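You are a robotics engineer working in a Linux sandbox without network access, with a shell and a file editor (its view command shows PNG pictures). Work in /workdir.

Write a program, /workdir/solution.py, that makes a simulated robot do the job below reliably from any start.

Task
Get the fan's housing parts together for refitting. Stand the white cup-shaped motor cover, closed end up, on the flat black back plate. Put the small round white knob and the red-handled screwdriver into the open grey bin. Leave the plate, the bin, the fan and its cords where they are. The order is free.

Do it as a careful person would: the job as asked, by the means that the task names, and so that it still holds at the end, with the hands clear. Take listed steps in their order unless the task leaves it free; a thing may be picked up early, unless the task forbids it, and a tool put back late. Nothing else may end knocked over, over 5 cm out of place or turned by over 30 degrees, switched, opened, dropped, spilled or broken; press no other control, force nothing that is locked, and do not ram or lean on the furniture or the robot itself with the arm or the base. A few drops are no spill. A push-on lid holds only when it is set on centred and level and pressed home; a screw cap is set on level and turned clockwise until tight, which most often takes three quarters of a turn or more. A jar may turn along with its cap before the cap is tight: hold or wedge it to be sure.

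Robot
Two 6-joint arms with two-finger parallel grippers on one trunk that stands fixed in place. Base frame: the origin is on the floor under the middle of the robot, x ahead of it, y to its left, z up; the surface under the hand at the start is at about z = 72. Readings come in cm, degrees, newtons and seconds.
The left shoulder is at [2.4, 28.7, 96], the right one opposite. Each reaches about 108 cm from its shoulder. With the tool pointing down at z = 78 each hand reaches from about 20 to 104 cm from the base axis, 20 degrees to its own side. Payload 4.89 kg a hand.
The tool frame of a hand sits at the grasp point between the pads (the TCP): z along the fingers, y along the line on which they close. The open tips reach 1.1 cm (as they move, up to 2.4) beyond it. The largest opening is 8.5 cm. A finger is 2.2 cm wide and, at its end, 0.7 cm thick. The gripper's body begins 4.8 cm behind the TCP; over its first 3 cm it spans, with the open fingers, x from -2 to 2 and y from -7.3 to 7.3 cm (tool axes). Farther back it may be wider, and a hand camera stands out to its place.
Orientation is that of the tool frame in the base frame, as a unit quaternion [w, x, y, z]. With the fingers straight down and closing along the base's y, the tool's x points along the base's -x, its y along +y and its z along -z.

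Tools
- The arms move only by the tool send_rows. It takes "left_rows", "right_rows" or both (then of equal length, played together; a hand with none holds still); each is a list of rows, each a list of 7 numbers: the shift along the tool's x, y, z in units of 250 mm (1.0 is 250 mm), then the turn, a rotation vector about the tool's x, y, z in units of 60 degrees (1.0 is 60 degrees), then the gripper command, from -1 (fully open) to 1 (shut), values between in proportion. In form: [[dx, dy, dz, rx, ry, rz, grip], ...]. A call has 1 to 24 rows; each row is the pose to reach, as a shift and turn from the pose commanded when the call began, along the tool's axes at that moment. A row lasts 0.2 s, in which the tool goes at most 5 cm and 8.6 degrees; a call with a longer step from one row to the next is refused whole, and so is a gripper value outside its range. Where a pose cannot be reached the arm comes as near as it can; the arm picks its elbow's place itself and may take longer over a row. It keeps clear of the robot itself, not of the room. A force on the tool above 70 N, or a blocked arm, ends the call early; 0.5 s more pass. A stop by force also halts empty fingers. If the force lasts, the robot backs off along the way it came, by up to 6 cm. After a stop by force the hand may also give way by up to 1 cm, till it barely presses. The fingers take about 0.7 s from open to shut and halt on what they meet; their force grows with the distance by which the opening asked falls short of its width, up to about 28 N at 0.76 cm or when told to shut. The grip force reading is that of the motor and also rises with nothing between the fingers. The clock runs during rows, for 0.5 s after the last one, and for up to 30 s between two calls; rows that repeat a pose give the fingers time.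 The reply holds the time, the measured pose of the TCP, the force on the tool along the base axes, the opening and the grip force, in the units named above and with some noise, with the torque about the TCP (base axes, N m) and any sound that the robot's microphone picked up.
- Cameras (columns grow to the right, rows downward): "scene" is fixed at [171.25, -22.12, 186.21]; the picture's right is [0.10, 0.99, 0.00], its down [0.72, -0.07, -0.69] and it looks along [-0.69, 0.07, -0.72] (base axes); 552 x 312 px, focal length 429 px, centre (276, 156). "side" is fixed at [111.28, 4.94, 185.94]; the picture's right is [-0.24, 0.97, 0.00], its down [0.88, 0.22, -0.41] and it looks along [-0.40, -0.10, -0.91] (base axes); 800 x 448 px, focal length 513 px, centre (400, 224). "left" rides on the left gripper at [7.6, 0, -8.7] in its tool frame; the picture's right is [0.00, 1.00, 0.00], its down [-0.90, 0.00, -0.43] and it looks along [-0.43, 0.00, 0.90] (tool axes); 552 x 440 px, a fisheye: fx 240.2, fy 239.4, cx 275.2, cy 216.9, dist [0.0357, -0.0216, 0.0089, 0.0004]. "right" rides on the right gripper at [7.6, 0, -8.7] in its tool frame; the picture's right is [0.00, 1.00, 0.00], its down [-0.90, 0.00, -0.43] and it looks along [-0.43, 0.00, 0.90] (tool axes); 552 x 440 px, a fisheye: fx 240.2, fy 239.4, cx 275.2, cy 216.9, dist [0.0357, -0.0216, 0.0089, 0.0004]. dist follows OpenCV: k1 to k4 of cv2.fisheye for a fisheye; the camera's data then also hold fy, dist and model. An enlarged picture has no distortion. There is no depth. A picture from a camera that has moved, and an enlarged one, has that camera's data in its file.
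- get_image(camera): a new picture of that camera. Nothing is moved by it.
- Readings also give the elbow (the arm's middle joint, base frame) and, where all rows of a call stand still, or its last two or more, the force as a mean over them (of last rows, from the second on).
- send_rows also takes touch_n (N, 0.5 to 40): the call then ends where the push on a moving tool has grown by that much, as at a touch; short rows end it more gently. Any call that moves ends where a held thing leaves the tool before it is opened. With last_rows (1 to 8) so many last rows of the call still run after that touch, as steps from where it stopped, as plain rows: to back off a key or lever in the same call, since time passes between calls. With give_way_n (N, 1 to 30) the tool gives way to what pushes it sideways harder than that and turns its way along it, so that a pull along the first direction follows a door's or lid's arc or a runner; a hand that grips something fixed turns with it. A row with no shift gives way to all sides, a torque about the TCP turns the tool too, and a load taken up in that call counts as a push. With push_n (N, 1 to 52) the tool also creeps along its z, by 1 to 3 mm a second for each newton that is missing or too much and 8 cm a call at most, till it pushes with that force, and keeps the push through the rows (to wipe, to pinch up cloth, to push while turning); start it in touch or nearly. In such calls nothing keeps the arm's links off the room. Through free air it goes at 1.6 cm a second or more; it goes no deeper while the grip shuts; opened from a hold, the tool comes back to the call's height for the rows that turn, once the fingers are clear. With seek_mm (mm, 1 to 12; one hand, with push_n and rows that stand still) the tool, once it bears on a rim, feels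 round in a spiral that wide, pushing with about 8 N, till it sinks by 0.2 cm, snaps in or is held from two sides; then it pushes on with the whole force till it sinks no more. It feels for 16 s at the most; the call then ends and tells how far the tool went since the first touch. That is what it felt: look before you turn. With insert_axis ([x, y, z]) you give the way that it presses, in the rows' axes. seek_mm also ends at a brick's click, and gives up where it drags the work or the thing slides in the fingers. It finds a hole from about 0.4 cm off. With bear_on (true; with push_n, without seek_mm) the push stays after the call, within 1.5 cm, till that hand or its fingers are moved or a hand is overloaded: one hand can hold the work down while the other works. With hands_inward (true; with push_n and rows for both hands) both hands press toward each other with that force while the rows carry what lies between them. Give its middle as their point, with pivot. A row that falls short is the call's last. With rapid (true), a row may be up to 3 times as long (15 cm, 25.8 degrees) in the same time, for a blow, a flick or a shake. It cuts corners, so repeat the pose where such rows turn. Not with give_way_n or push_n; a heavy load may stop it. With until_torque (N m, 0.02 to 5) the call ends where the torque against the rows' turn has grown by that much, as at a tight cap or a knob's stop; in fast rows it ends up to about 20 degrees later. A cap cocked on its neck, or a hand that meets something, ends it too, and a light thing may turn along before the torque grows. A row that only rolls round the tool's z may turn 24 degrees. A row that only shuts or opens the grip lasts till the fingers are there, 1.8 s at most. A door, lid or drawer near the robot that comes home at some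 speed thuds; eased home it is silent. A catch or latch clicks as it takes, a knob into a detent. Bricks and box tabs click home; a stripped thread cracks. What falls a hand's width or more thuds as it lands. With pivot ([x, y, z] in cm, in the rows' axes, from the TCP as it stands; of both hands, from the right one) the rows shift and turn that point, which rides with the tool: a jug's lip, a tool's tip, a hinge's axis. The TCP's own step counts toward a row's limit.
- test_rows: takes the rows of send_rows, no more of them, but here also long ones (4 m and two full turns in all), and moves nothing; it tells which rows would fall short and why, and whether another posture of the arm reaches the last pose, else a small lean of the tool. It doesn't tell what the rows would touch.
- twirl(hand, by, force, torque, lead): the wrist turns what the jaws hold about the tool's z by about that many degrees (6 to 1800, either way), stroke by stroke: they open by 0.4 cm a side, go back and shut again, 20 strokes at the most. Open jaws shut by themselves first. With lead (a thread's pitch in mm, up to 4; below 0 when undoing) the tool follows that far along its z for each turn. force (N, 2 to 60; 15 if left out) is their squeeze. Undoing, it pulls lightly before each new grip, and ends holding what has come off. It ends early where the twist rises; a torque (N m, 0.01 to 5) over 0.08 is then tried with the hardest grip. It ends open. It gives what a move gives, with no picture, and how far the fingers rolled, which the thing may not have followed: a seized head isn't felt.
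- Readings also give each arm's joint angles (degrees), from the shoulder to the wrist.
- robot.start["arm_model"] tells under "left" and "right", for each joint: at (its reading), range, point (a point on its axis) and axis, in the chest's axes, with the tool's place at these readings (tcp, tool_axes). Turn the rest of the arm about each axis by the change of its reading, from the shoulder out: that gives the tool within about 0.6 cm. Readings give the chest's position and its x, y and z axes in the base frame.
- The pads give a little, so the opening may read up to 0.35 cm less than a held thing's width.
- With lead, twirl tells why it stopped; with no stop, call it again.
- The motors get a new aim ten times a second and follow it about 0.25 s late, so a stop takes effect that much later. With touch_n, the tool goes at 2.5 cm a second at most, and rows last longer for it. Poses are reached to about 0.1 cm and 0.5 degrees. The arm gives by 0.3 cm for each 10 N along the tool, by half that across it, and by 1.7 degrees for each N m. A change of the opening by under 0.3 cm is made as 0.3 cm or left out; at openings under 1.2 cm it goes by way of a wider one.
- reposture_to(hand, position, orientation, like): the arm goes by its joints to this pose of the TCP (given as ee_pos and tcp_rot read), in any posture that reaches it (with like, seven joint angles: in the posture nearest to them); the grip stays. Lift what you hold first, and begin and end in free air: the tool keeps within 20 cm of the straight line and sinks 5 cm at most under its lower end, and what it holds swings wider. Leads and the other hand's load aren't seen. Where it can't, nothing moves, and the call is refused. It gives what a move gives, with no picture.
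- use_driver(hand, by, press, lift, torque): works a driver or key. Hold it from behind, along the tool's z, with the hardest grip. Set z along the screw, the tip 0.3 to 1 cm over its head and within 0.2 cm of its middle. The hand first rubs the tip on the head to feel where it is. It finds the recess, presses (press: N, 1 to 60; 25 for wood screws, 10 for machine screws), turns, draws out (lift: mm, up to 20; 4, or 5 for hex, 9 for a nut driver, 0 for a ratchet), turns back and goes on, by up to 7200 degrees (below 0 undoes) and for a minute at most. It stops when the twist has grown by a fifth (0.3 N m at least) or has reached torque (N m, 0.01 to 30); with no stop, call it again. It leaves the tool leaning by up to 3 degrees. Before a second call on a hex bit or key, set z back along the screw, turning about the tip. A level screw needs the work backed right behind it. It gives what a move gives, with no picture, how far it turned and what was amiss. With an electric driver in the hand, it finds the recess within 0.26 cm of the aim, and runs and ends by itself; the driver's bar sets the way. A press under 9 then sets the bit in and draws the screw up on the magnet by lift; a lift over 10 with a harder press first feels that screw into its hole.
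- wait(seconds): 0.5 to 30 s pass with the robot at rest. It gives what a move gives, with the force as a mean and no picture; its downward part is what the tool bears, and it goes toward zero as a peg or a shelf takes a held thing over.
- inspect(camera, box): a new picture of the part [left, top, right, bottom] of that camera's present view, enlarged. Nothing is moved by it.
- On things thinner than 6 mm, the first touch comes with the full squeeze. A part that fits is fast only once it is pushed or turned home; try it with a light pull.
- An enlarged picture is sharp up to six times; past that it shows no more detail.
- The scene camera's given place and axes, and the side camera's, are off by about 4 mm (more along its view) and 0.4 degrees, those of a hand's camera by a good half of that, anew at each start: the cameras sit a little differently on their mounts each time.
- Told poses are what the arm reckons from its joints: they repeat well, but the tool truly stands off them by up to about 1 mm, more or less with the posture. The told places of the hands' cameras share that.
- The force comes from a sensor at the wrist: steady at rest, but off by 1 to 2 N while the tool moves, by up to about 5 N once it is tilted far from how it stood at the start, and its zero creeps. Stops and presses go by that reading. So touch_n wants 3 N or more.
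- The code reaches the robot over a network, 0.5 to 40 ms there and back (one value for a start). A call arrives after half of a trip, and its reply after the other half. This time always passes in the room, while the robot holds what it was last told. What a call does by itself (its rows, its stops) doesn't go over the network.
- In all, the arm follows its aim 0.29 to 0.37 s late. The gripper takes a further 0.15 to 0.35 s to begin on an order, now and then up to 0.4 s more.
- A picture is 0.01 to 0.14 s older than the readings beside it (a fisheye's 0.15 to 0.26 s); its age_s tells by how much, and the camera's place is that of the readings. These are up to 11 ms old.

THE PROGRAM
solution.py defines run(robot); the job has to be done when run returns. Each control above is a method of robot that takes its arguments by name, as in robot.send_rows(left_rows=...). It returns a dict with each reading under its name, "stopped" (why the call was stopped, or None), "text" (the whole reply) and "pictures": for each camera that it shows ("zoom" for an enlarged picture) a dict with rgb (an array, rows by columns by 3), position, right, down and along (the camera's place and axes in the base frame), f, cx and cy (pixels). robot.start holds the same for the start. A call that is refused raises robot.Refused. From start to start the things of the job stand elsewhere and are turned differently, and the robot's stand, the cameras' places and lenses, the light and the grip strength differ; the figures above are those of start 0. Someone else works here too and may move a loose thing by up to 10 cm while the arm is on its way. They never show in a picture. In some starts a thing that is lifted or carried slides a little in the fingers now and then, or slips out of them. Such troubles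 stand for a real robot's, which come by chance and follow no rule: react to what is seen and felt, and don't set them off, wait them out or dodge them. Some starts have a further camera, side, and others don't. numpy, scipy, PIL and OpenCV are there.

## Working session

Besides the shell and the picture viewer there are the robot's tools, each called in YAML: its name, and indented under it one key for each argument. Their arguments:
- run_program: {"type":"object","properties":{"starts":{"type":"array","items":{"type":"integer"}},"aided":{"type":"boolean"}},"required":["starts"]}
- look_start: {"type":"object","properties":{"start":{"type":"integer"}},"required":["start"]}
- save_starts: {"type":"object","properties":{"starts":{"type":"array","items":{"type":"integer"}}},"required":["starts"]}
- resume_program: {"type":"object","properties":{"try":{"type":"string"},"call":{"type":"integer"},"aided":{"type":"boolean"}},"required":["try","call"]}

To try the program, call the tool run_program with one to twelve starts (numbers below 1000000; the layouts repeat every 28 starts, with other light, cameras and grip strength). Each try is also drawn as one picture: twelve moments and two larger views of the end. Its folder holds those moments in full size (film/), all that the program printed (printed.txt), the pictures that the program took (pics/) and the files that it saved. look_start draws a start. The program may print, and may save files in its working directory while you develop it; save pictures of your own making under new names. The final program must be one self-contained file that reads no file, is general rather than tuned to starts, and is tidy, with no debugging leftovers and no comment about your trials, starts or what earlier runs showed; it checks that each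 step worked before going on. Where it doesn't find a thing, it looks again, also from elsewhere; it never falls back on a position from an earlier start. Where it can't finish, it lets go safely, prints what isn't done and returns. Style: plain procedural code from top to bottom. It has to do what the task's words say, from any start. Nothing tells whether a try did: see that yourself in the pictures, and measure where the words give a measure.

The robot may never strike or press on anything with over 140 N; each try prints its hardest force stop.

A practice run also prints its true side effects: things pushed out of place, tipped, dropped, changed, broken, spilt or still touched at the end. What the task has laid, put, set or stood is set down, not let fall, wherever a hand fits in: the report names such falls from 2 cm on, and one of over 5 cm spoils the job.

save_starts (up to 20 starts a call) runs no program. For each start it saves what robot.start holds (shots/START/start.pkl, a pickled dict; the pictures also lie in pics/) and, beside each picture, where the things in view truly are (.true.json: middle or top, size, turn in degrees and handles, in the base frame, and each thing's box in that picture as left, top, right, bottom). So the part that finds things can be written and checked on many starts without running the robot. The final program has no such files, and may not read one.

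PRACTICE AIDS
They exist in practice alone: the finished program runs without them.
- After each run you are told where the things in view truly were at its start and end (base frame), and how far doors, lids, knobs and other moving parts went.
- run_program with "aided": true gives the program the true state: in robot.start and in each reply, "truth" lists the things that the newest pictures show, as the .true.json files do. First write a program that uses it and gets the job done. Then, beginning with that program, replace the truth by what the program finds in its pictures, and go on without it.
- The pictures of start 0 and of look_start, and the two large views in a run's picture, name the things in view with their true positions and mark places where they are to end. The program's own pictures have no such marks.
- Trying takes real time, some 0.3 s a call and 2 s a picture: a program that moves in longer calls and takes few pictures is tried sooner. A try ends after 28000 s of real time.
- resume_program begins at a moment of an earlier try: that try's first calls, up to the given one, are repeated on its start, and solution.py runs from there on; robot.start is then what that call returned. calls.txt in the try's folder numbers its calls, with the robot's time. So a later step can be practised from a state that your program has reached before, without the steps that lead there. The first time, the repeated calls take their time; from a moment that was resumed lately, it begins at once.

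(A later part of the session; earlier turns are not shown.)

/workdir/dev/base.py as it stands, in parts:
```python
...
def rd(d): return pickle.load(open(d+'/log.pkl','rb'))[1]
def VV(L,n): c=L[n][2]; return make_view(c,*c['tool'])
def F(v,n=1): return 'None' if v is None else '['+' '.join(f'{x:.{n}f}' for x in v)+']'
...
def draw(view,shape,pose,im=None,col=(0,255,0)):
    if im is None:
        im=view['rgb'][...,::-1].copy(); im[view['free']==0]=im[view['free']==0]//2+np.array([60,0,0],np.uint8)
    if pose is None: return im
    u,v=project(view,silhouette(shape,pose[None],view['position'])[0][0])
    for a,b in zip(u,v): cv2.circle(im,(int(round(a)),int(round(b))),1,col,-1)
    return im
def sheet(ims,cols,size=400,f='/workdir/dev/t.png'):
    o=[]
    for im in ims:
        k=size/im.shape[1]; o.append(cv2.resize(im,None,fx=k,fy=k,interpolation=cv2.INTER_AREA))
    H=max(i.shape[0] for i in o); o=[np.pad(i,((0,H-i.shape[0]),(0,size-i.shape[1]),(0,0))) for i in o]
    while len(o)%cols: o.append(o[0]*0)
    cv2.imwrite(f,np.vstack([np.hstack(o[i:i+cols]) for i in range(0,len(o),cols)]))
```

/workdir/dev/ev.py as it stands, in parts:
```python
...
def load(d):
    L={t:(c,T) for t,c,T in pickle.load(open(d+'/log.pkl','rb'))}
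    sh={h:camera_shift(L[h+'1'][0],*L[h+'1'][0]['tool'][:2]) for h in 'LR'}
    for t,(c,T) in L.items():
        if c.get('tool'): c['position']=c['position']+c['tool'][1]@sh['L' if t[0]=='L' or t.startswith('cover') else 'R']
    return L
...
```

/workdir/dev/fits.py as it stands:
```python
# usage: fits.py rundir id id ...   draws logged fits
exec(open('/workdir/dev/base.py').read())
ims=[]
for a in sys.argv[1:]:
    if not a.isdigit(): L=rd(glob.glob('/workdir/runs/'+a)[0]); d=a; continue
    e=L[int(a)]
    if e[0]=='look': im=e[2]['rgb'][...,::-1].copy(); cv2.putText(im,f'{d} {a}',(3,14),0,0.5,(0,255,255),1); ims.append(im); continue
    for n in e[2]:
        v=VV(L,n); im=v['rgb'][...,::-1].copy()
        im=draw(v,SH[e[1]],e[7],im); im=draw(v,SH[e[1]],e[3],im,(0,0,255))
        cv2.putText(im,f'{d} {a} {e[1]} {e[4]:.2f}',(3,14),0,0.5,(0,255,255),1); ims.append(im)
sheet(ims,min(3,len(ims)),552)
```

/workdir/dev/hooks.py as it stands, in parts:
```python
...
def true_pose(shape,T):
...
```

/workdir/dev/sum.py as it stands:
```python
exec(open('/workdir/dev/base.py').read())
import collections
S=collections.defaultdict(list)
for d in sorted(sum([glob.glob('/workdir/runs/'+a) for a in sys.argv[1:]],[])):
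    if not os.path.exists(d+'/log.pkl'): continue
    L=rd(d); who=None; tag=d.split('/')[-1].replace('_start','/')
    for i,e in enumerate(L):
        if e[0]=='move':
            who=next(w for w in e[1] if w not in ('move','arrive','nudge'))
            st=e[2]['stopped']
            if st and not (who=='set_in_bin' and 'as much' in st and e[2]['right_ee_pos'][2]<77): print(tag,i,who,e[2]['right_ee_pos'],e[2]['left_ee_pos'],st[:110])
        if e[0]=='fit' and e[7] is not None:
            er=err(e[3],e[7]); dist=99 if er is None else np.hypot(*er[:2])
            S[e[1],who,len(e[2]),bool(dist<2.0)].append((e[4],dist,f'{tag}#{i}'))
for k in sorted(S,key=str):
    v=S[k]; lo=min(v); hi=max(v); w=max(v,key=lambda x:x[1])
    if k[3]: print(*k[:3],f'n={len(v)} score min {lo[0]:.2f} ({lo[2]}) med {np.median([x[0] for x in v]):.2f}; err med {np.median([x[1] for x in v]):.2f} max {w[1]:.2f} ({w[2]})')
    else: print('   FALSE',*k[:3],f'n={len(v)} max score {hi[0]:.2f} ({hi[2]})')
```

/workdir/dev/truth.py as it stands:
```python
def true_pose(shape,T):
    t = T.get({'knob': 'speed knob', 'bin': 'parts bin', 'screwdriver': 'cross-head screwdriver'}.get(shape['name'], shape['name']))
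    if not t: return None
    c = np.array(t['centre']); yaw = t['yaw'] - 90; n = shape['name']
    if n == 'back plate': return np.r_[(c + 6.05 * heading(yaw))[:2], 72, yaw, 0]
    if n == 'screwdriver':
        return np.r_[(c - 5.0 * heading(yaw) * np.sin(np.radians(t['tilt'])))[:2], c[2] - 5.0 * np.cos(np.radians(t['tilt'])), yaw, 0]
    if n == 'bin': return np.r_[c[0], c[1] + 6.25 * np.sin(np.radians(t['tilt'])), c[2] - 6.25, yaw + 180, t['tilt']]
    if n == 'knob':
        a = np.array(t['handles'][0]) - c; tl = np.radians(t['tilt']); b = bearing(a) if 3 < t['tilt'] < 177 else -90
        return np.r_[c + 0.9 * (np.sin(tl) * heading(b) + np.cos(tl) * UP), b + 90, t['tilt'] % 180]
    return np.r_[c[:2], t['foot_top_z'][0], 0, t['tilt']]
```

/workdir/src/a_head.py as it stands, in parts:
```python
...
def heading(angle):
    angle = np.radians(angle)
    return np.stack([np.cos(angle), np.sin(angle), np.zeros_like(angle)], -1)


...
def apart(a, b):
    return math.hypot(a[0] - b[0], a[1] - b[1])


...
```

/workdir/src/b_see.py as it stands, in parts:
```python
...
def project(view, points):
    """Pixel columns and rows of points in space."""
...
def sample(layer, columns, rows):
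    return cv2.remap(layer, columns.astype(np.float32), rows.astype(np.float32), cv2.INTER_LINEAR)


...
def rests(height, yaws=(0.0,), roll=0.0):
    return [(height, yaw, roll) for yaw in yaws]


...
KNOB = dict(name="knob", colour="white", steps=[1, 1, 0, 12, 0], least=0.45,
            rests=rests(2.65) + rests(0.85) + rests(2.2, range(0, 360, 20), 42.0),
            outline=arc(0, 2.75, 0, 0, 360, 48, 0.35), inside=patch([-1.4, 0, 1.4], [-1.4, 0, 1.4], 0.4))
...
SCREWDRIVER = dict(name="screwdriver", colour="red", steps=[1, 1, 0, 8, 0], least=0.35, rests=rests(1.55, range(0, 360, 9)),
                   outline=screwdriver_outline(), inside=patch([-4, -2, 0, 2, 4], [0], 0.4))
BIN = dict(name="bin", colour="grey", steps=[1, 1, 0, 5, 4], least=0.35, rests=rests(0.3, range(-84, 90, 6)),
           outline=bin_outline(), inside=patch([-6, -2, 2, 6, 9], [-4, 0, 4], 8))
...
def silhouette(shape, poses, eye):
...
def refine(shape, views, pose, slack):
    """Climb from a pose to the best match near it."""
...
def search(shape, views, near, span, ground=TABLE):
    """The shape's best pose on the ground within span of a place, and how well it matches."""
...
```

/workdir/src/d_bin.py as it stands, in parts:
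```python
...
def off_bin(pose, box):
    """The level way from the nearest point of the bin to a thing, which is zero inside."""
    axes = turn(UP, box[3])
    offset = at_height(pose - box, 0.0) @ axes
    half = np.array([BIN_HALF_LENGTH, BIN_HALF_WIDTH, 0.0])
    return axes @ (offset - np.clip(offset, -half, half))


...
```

```bash
cd /workdir && python dev/sum.py '015*'; grep "see#" runs/015_start46/trace.txt | sed -n 13,22p | cut -c1-130; grep -A14 "bring_to_plate/park" runs/015_start46/trace.txt | cut -c1-130 | head -24; grep -h held runs/015*/trace.txt
```

```text
   FALSE back plate find 1 n=1 max score 0.20 (015/41#71)
back plate find 1 n=8 score min 0.80 (015/48#68) med 0.83; err med 0.26 max 0.49 (015/47#80)
back plate view_plate 1 n=29 score min 0.62 (015/41#139) med 0.83; err med 0.17 max 0.43 (015/48#130)
bin find 1 n=8 score min 0.47 (015/41#3) med 0.61; err med 0.24 max 0.42 (015/45#3)
bin view_bin 1 n=37 score min 0.46 (015/43#61) med 0.53; err med 0.16 max 0.68 (015/44#75)
   FALSE knob come_down 1 n=1 max score 0.35 (015/44#46)
knob come_down 1 n=8 score min 0.60 (015/42#46) med 0.64; err med 0.13 max 0.23 (015/47#46)
   FALSE knob find 1 n=31 max score 0.45 (015/42#70)
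knob find 1 n=20 score min 0.40 (015/46#139) med 0.66; err med 0.65 max 1.44 (015/43#64)
knob hover_over 1 n=9 score min 0.58 (015/41#43) med 0.69; err med 0.10 max 0.23 (015/45#43)
motor cover come_down 1 n=8 score min 0.64 (015/43#78) med 0.76; err med 0.16 max 0.34 (015/44#98)
motor cover come_down 2 n=7 score min 0.51 (015/41#108) med 0.55; err med 0.14 max 0.40 (015/47#112)
motor cover find 1 n=7 score min 0.50 (015/47#87) med 0.60; err med 0.26 max 0.50 (015/48#75)
motor cover hover_over 1 n=8 score min 0.64 (015/45#92) med 0.74; err med 0.19 max 0.42 (015/44#95)
   FALSE motor cover hover_over 2 n=6 max score 0.17 (015/46#211)
motor cover hover_over 2 n=7 score min 0.48 (015/41#104) med 0.51; err med 0.25 max 0.39 (015/47#108)
   FALSE motor cover view_plate 1 n=14 max score 0.38 (015/46#175)
motor cover view_plate 1 n=15 score min 0.52 (015/47#102) med 0.62; err med 0.22 max 0.49 (015/41#138)
screwdriver come_down 1 n=8 score min 0.57 (015/44#15) med 0.61; err med 0.10 max 0.18 (015/45#15)
screwdriver find 1 n=16 score min 0.53 (015/43#34) med 0.74; err med 0.35 max 0.93 (015/48#34)
screwdriver hover_over 1 n=8 score min 0.64 (015/46#12) med 0.68; err med 0.13 max 0.20 (015/41#12)
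      see#64 knob [43.0 -20.8 74.2 287.2 42.0] score 0.43 err [-6.80 20.18 -0.76 33.15 -1.00] 4.6s
      see#67 knob [67.4 -34.0 74.2 228.7 42.0] score 0.39 err [17.55 6.93 -0.76 -25.35 -1.00] 3.0s
      see#70 knob [63.0 -32.5 72.8 0.1 0.0] score 0.36 err [13.15 8.46 -2.11 106.10 -43.00] 2.9s
      see#73 knob [121.2 -10.2 74.2 218.9 42.0] score 0.37 err [71.35 30.71 -0.76 -35.10 -1.00] 4.0s
      see#76 knob [68.5 -33.3 74.7 -7.0 0.0] score 0.35 err [18.69 7.59 -0.31 98.90 -43.00] 3.0s
      see#79 bin [52.2 -44.3 72.3 1.6 2.8] score 0.52 err [-0.00 0.19 -0.05 0.62 0.85] 0.8s
      see#82 knob [55.8 -32.2 74.2 169.3 42.0] score 0.40 err [6.02 8.68 -0.76 -84.75 -1.00] 3.4s
      see#85 knob [85.4 -23.6 74.7 14.5 0.0] score 0.41 err [35.60 17.28 -0.31 120.50 -43.00] 3.0s
      see#88 knob [81.0 -4.4 74.7 2.4 0.0] score 0.37 err [31.15 36.54 -0.31 108.35 -43.00] 3.1s
      see#91 knob [121.0 -10.1 74.2 219.6 42.0] score 0.38 err [71.19 30.79 -0.76 -34.50 -1.00] 5.4s
237.5 bring_to_plate/park R[48.0 -29.9 112.0] F[0.3 0.1 -0.1] w8.51 
238.6 view_plate/find L[50.0 28.0 112.0] F[-0.8 -1.1 -0.4] w8.51 
      see#152 back plate [45.3 -5.3 72.0 280.2 0.0] score 0.86 err [-0.35 -0.19 0.00 0.19 0.00] 0.4s
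241.2 bring_to_plate/view_plate L[46.0 7.4 104.1] F[-0.3 0.0 0.2] w8.51 
      see#155 motor cover [64.3 -28.2 72.0 0.0 0.0] score 0.37 err [16.75 -61.86 0.00 0.00 0.00] 0.3s
      see#156 back plate [45.5 -5.3 72.0 280.4 0.0] score 0.84 err [-0.14 -0.09 0.00 0.38 0.00] 0.1s
245.3 bring_to_plate/carry_cover L[65.4 -22.8 99.5] F[-0.3 -0.9 0.9] w8.51 
249.2 carry_cover/hover_over L[65.3 -22.8 99.5] F[-0.5 -0.7 0.8] w8.51 R[63.3 -34.1 99.5] F[0.6 0.1 1.7] w8.51 
      see#161 motor cover [69.3 -35.9 72.0 0.0 0.0] score 0.16 err [21.66 -69.60 0.00 0.00 0.00] 0.3s
253.5 bring_to_plate/park R[48.0 -30.0 112.0] F[0.3 -0.5 0.4] w8.51 
257.4 bring_to_plate/view_plate L[46.0 7.5 103.9] F[-0.3 -0.6 0.5] w8.51 
      see#165 motor cover [64.0 -27.6 72.0 0.0 0.0] score 0.36 err [16.40 -61.34 0.00 0.00 0.00] 0.4s
      see#166 back plate [45.4 -5.1 72.0 280.2 0.0] score 0.84 err [-0.26 0.05 0.00 0.19 0.00] 0.1s
261.9 bring_to_plate/carry_cover L[64.8 -22.3 99.7] F[-1.1 -0.4 0.5] w8.51 
265.7 carry_cover/hover_over L[65.0 -22.4 99.5] F[-0.3 -0.6 0.8] w8.51 R[63.0 -33.5 99.5] F[1.2 -0.1 1.3] w8.51 
      see#171 motor cover [69.1 -35.8 72.0 0.0 0.0] score 0.17 err [21.51 -69.49 0.00 0.00 0.00] 0.3s
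270.0 bring_to_plate/park R[48.0 -30.0 112.0] F[0.1 -0.3 -0.1] w8.51 
273.9 bring_to_plate/view_plate L[46.0 7.6 104.0] F[-0.5 -1.2 0.5] w8.51 
      see#175 motor cover [64.2 -27.8 72.0 0.0 0.0] score 0.38 err [16.56 -61.45 0.00 0.00 0.00] 0.4s
      see#176 back plate [45.4 -5.1 72.0 280.2 0.0] score 0.84 err [-0.23 0.05 0.00 0.25 0.00] 0.1s
278.4 bring_to_plate/carry_cover L[65.2 -22.4 99.6] F[-1.0 -0.9 1.7] w8.51 
282.3 carry_cover/hover_over L[65.1 -22.4 99.5] F[-0.3 -1.1 1.0] w8.51 R[63.1 -33.7 99.5] F[0.5 -0.1 1.5] w8.51 
      see#181 motor cover [69.2 -35.9 72.0 0.0 0.0] score 0.17 err [21.61 -69.59 0.00 0.00 0.00] 0.3s
286.6 bring_to_plate/park R[48.0 -30.0 112.0] F[0.2 -0.5 0.0] w8.51 
      held#22 cross-head screwdriver in tool [-4.51 0.05 2.64] tilt 94
      held#53 speed knob in tool [-0.15 -0.05 1.53] tilt 11
      held#22 cross-head screwdriver in tool [-4.65 -0.02 2.68] tilt 94
      held#53 speed knob in tool [-0.18 -0.07 0.22] tilt 12
      held#22 cross-head screwdriver in tool [-4.66 0.02 2.63] tilt 94
      held#53 speed knob in tool [0.09 0.08 1.31] tilt 14
      held#22 cross-head screwdriver in tool [-4.87 0.00 2.67] tilt 94
      held#67 speed knob in tool [0.08 -0.05 0.32] tilt 162
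      held#22 cross-head screwdriver in tool [-4.94 -0.04 2.70] tilt 93
      held#53 speed knob in tool [-0.00 0.13 1.36] tilt 15
      held#22 cross-head screwdriver in tool [-4.68 0.04 2.68] tilt 94
      held#53 speed knob in tool [0.02 -0.04 1.41] tilt 13
      held#22 cross-head screwdriver in tool [-4.77 0.03 2.79] tilt 94
      held#53 speed knob in tool [-0.09 -0.10 1.43] tilt 13
      held#22 cross-head screwdriver in tool [-4.64 0.01 2.70] tilt 94
      held#53 speed knob in tool [-0.07 -0.08 1.35] tilt 9
```

```bash
cd /workdir && python dev/fits.py 015_start46 61 64 67 155 015_start42 64 70
```

```text
(no output)
```

View /workdir/dev/t.png

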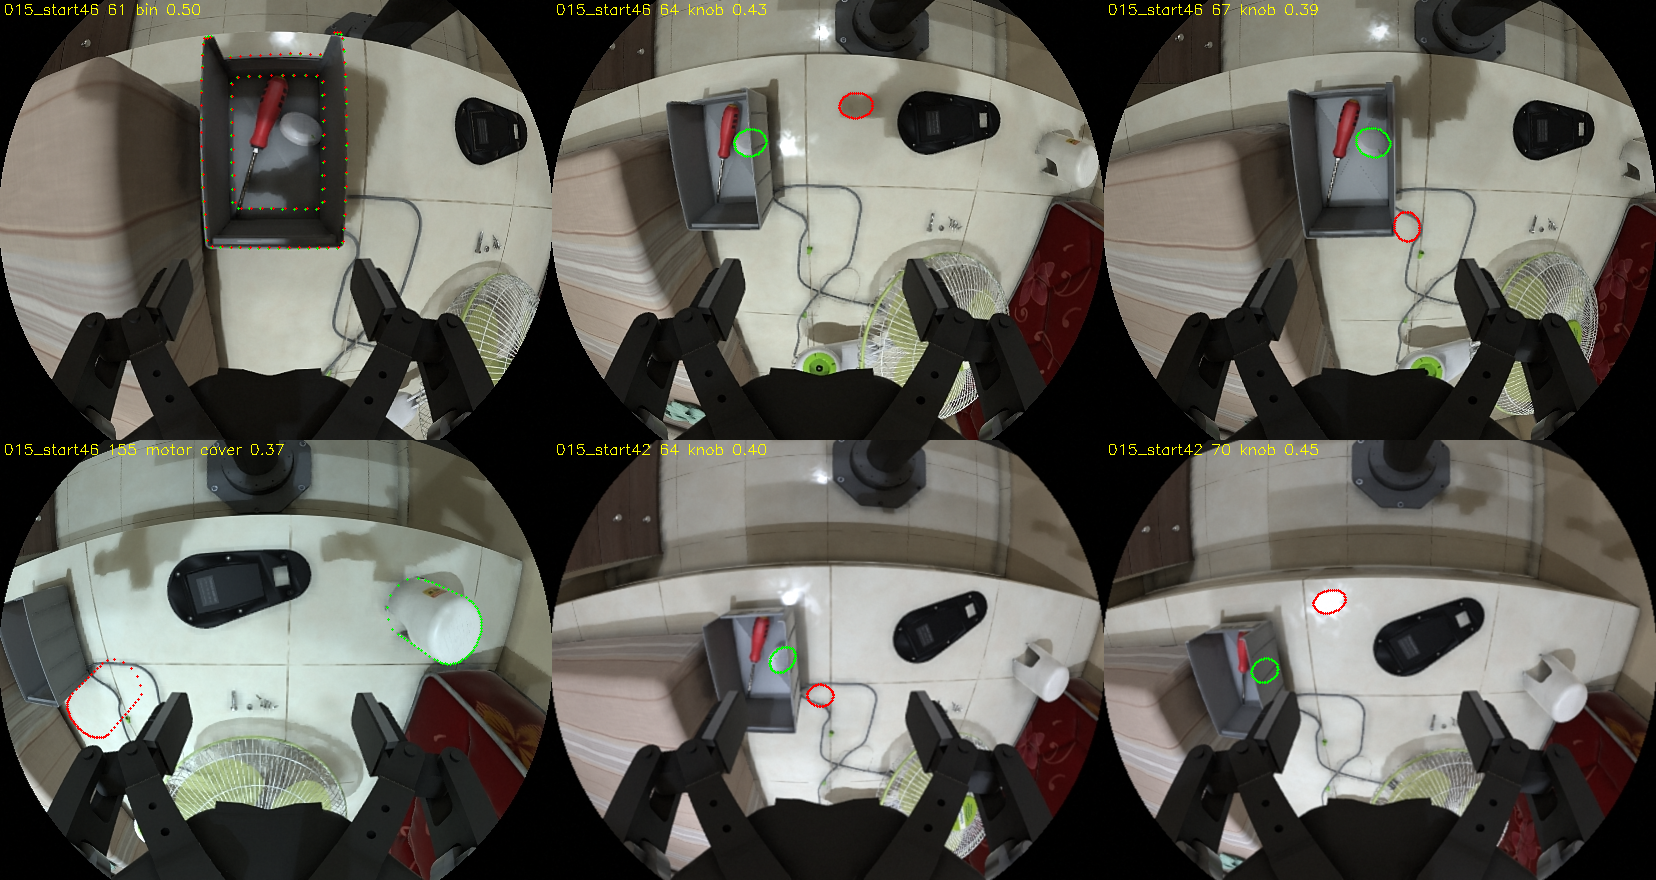

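```bash
cd /workdir && cat > dev/t6.py <<'E'
exec(open('/workdir/dev/base.py').read())
data=[]
for d in sorted(glob.glob('runs/01[45]_*')):
    L=rd(d); who=None; seen=set()
    for i,e in enumerate(L):
        if e[0]=='move': who=next(w for w in e[1] if w not in ('move','arrive','nudge'))
        if e[0]=='fit' and e[1]=='bin' and who=='view_bin':
            n=e[2][0]; T=L[n][3]; q=true_pose(KNOB,T); sd=true_pose(SCREWDRIVER,T)
            pos=q is not None and not off_bin(q,e[3]).any(); key=(pos,sd is not None and not off_bin(sd,e[3]).any())
            if key in seen or not key[1]: continue
            seen.add(key); data.append((pos,VV(L,n),e[3],q,d[-2:]+f'#{i}'))
pickle.dump(data,open('dev/inbin.pkl','wb'))
for name,sh in (('white',KNOB),('free',dict(KNOB,colour='free')),('free zr',dict(KNOB,colour='free',steps=[1,1,1,12,12]))):
    P=[];N=[]
    for pos,v,box,q,tag in data:
        p,s=search(sh,[v],box,9.0,box[2]+0.4)
        if pos: P.append(s if p is not None and apart(p,q)<1.5 else -s)
        else: N.append(s)
    print(name,'\n  pos',np.sort(P),'\n  neg',np.sort(N))
E
python dev/t6.py
```

```text
white 
  pos [-0.42 -0.38  0.45  0.47  0.5   0.51  0.52  0.53  0.59  0.61  0.64  0.69  0.71  0.72] 
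  neg [0.34 0.4  0.4  0.41 0.42 0.42 0.43 0.44 0.45 0.45 0.46 0.47 0.5  0.5 ]
free 
  pos [-0.42  0.45  0.45  0.47  0.5   0.51  0.52  0.54  0.61  0.64  0.65  0.69  0.71  0.72] 
  neg [0.34 0.4  0.41 0.42 0.42 0.42 0.43 0.44 0.45 0.45 0.46 0.47 0.5  0.5 ]
free zr 
  pos [-0.42  0.49  0.55  0.62  0.63  0.63  0.63  0.64  0.65  0.69  0.69  0.75  0.79  0.8 ] 
  neg [0.42 0.44 0.44 0.46 0.47 0.49 0.49 0.49 0.5  0.5  0.51 0.51 0.51 0.53]
```

```bash
cd /workdir && cat > dev/t6.py <<'E'
exec(open('/workdir/dev/base.py').read())
data=pickle.load(open('dev/inbin.pkl','rb'))
ims=[]
def pale(v,size):
    g=cv2.GaussianBlur(v['rgb'].astype(np.float32).mean(2),(0,0),1.5)
    return g/(cv2.morphologyEx(g,cv2.MORPH_OPEN,cv2.getStructuringElement(cv2.MORPH_ELLIPSE,(size,size)))+3)
_match=match
def polar(shape,views,poses):
    out=0
    for v in views:
        pts,_=silhouette(shape,poses,v['position']); c=poses[:,None,:3]
        if 'g' not in v: v['g']=cv2.GaussianBlur(v['rgb'].astype(np.float32).mean(2),(0,0),1.0)
        a=sample(v['g'],*project(v,c+(pts-c)*0.85)); b=sample(v['g'],*project(v,c+(pts-c)*1.15))
        out=out+np.clip((a-b)/(a+b+4)/0.08,0,1).mean(1)
    return out/len(views)
def match(shape,views,poses,slack): return _match(shape,views,poses,slack)*polar(shape,views,poses)
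for name,sh in (('free',dict(KNOB,colour='free')),('free zr',dict(KNOB,colour='free',steps=[1,1,1,12,12]))):
    P=[];N=[]
    for pos,v,box,q,tag in data:
        p,s=search(sh,[v],box,9.0,box[2]+0.4)
        if pos: P.append(s if p is not None and apart(p,q)<1.5 else -s)
        else: N.append(s)
        if name=='free zr' and (pos and s<0.55 or not pos and s>0.28):
            im=draw(v,KNOB,p,v['rgb'][...,::-1].copy(),(0,0,255))[10:270,170:380]; im=np.clip(im*1.5,0,255).astype(np.uint8); cv2.putText(im,f'{tag} {pos} {s:.2f}',(3,14),0,0.45,(0,255,255),1); ims.append(im)
    print(name,'\n  pos',np.sort(P),'\n  neg',np.sort(N))
sheet(ims,5,300)
E
python dev/t6.py
```

```text
free 
  pos [-0.37 -0.37  0.43  0.47  0.47  0.51  0.52  0.61  0.64  0.65  0.65  0.69  0.71  0.72] 
  neg [0.29 0.37 0.38 0.38 0.39 0.4  0.4  0.4  0.41 0.41 0.42 0.42 0.45 0.45]
free zr 
  pos [-0.38  0.4   0.53  0.59  0.59  0.61  0.63  0.64  0.65  0.69  0.7   0.75  0.79  0.8 ] 
  neg [0.38 0.4  0.41 0.42 0.42 0.43 0.43 0.44 0.44 0.45 0.45 0.46 0.46 0.47]
```

View /workdir/dev/t.png

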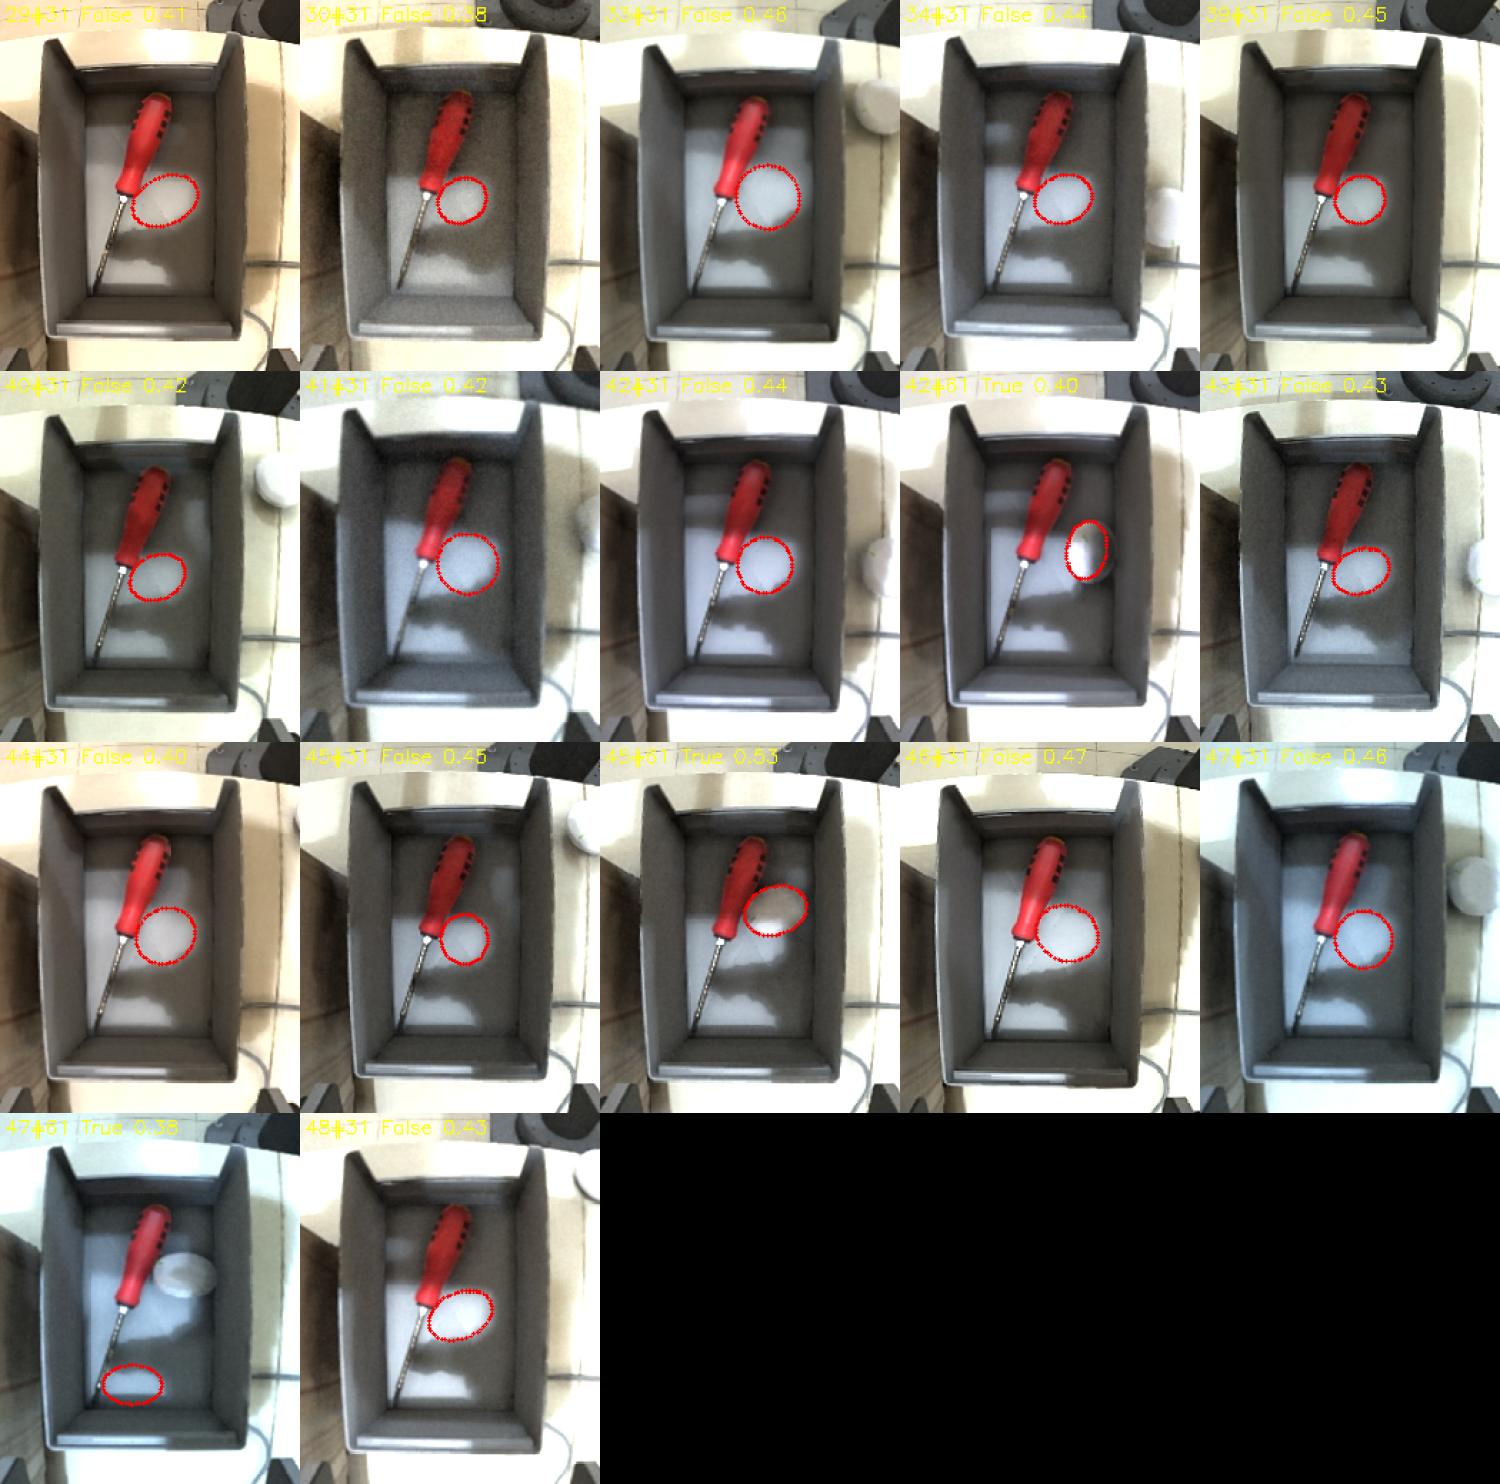

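```bash
cd /workdir && cat > dev/t7.py <<'E'
exec(open('/workdir/dev/base.py').read())
ims=[]
for d in sorted(glob.glob('runs/01[45]_*')):
    L=rd(d); who=None; o=[]
    for i,e in enumerate(L):
        if e[0]=='move': who=next(w for w in e[1] if w not in ('move','arrive','nudge'))
        if e[0]=='fit' and e[1]=='bin': box=e[3]
        if e[0]=='look' and who=='set_in_bin':
            v=VV(L,i); sh=dict(BIN,colour='free',steps=[1,1,0,5,0],rests=rests(0.3,box[3]+np.arange(-12,13,6),box[4])*7)
            sh['rests']=sh['rests'][:5]
            p,s=refine(sh,[v],box,0.15); p2,s2=search(sh,[v],box,11.0)
            fake=[refine(sh,[v],box+np.r_[3*heading(a),0,0],0.15)[1] for a in range(0,360,45)]
            o.append(f'{s:.2f} {F((p-box)[[0,1,3]])} best {s2:.2f} {F((p2-box)[[0,1,3]])} off3 {max(fake):.2f}')
            if len(ims)<6: ims.append(draw(v,BIN,box))
    print(d[-2:],' | '.join(o))
sheet(ims,3,552)
E
python dev/t7.py
```

```text
29 0.50 [-0.1 0.0 0.0] best 0.50 [-0.1 0.0 0.0] off3 0.44 | 0.59 [-0.1 0.4 0.2] best 0.59 [-0.1 0.4 0.2] off3 0.34
30 0.48 [0.1 0.1 0.2] best 0.48 [0.1 0.1 0.1] off3 0.30 | 0.56 [0.1 0.3 0.4] best 0.55 [0.1 0.3 0.4] off3 0.28
33 0.47 [-0.0 0.1 0.2] best 0.40 [0.6 0.1 0.6] off3 0.38 | 0.53 [-0.1 0.4 0.0] best 0.53 [-0.2 0.4 -0.1] off3 0.38
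34 0.51 [0.0 -0.1 -0.2] best 0.48 [0.7 -0.1 -0.6] off3 0.29 | 0.57 [0.2 0.3 0.4] best 0.57 [0.1 0.3 0.4] off3 0.44
39 0.41 [-0.0 0.1 0.6] best 0.35 [0.6 0.2 1.2] off3 0.35 | 0.54 [0.1 0.3 -0.2] best 0.54 [0.1 0.3 0.0] off3 0.41
40 0.46 [0.2 -0.1 -0.9] best 0.46 [0.2 -0.1 -0.8] off3 0.40 | 0.57 [0.1 0.4 0.2] best 0.57 [0.1 0.4 0.1] off3 0.42
41 0.54 [0.1 0.0 0.4] best 0.54 [0.1 0.0 0.4] off3 0.28 | 0.54 [0.0 0.4 0.2] best 0.54 [0.0 0.4 0.1] off3 0.40
42 0.53 [0.0 -0.1 0.0] best 0.49 [0.6 -0.2 0.1] off3 0.41 | 0.60 [0.1 0.4 0.6] best 0.59 [0.0 0.4 0.6] off3 0.33
43 0.51 [0.1 0.0 0.2] best 0.51 [0.1 0.0 0.1] off3 0.29 | 0.50 [0.2 0.1 0.0] best 0.50 [0.2 0.1 -0.1] off3 0.42
44 0.49 [0.1 0.0 0.2] best 0.49 [0.1 0.0 0.3] off3 0.44 | 0.58 [0.4 0.4 0.0] best 0.58 [0.4 0.4 0.0] off3 0.39
45 0.51 [-0.0 0.1 0.2] best 0.51 [-0.0 0.1 0.3] off3 0.30 | 0.57 [0.2 0.4 0.2] best 0.57 [0.2 0.4 0.4] off3 0.32
46 0.49 [0.0 0.0 -0.6] best 0.40 [0.6 0.0 -0.2] off3 0.28 | 0.54 [-0.0 0.4 0.2] best 0.54 [-0.0 0.5 0.1] off3 0.34
47 0.49 [-0.1 -0.2 0.2] best 0.46 [0.6 -0.2 0.0] off3 0.29 | 0.49 [0.1 0.1 0.4] best 0.56 [0.1 0.5 0.2] off3 0.42
48 0.53 [-0.1 0.1 0.0] best 0.54 [-0.1 0.1 0.0] off3 0.46 | 0.52 [-0.0 0.4 0.4] best 0.51 [0.0 0.4 -0.6] off3 0.32
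```

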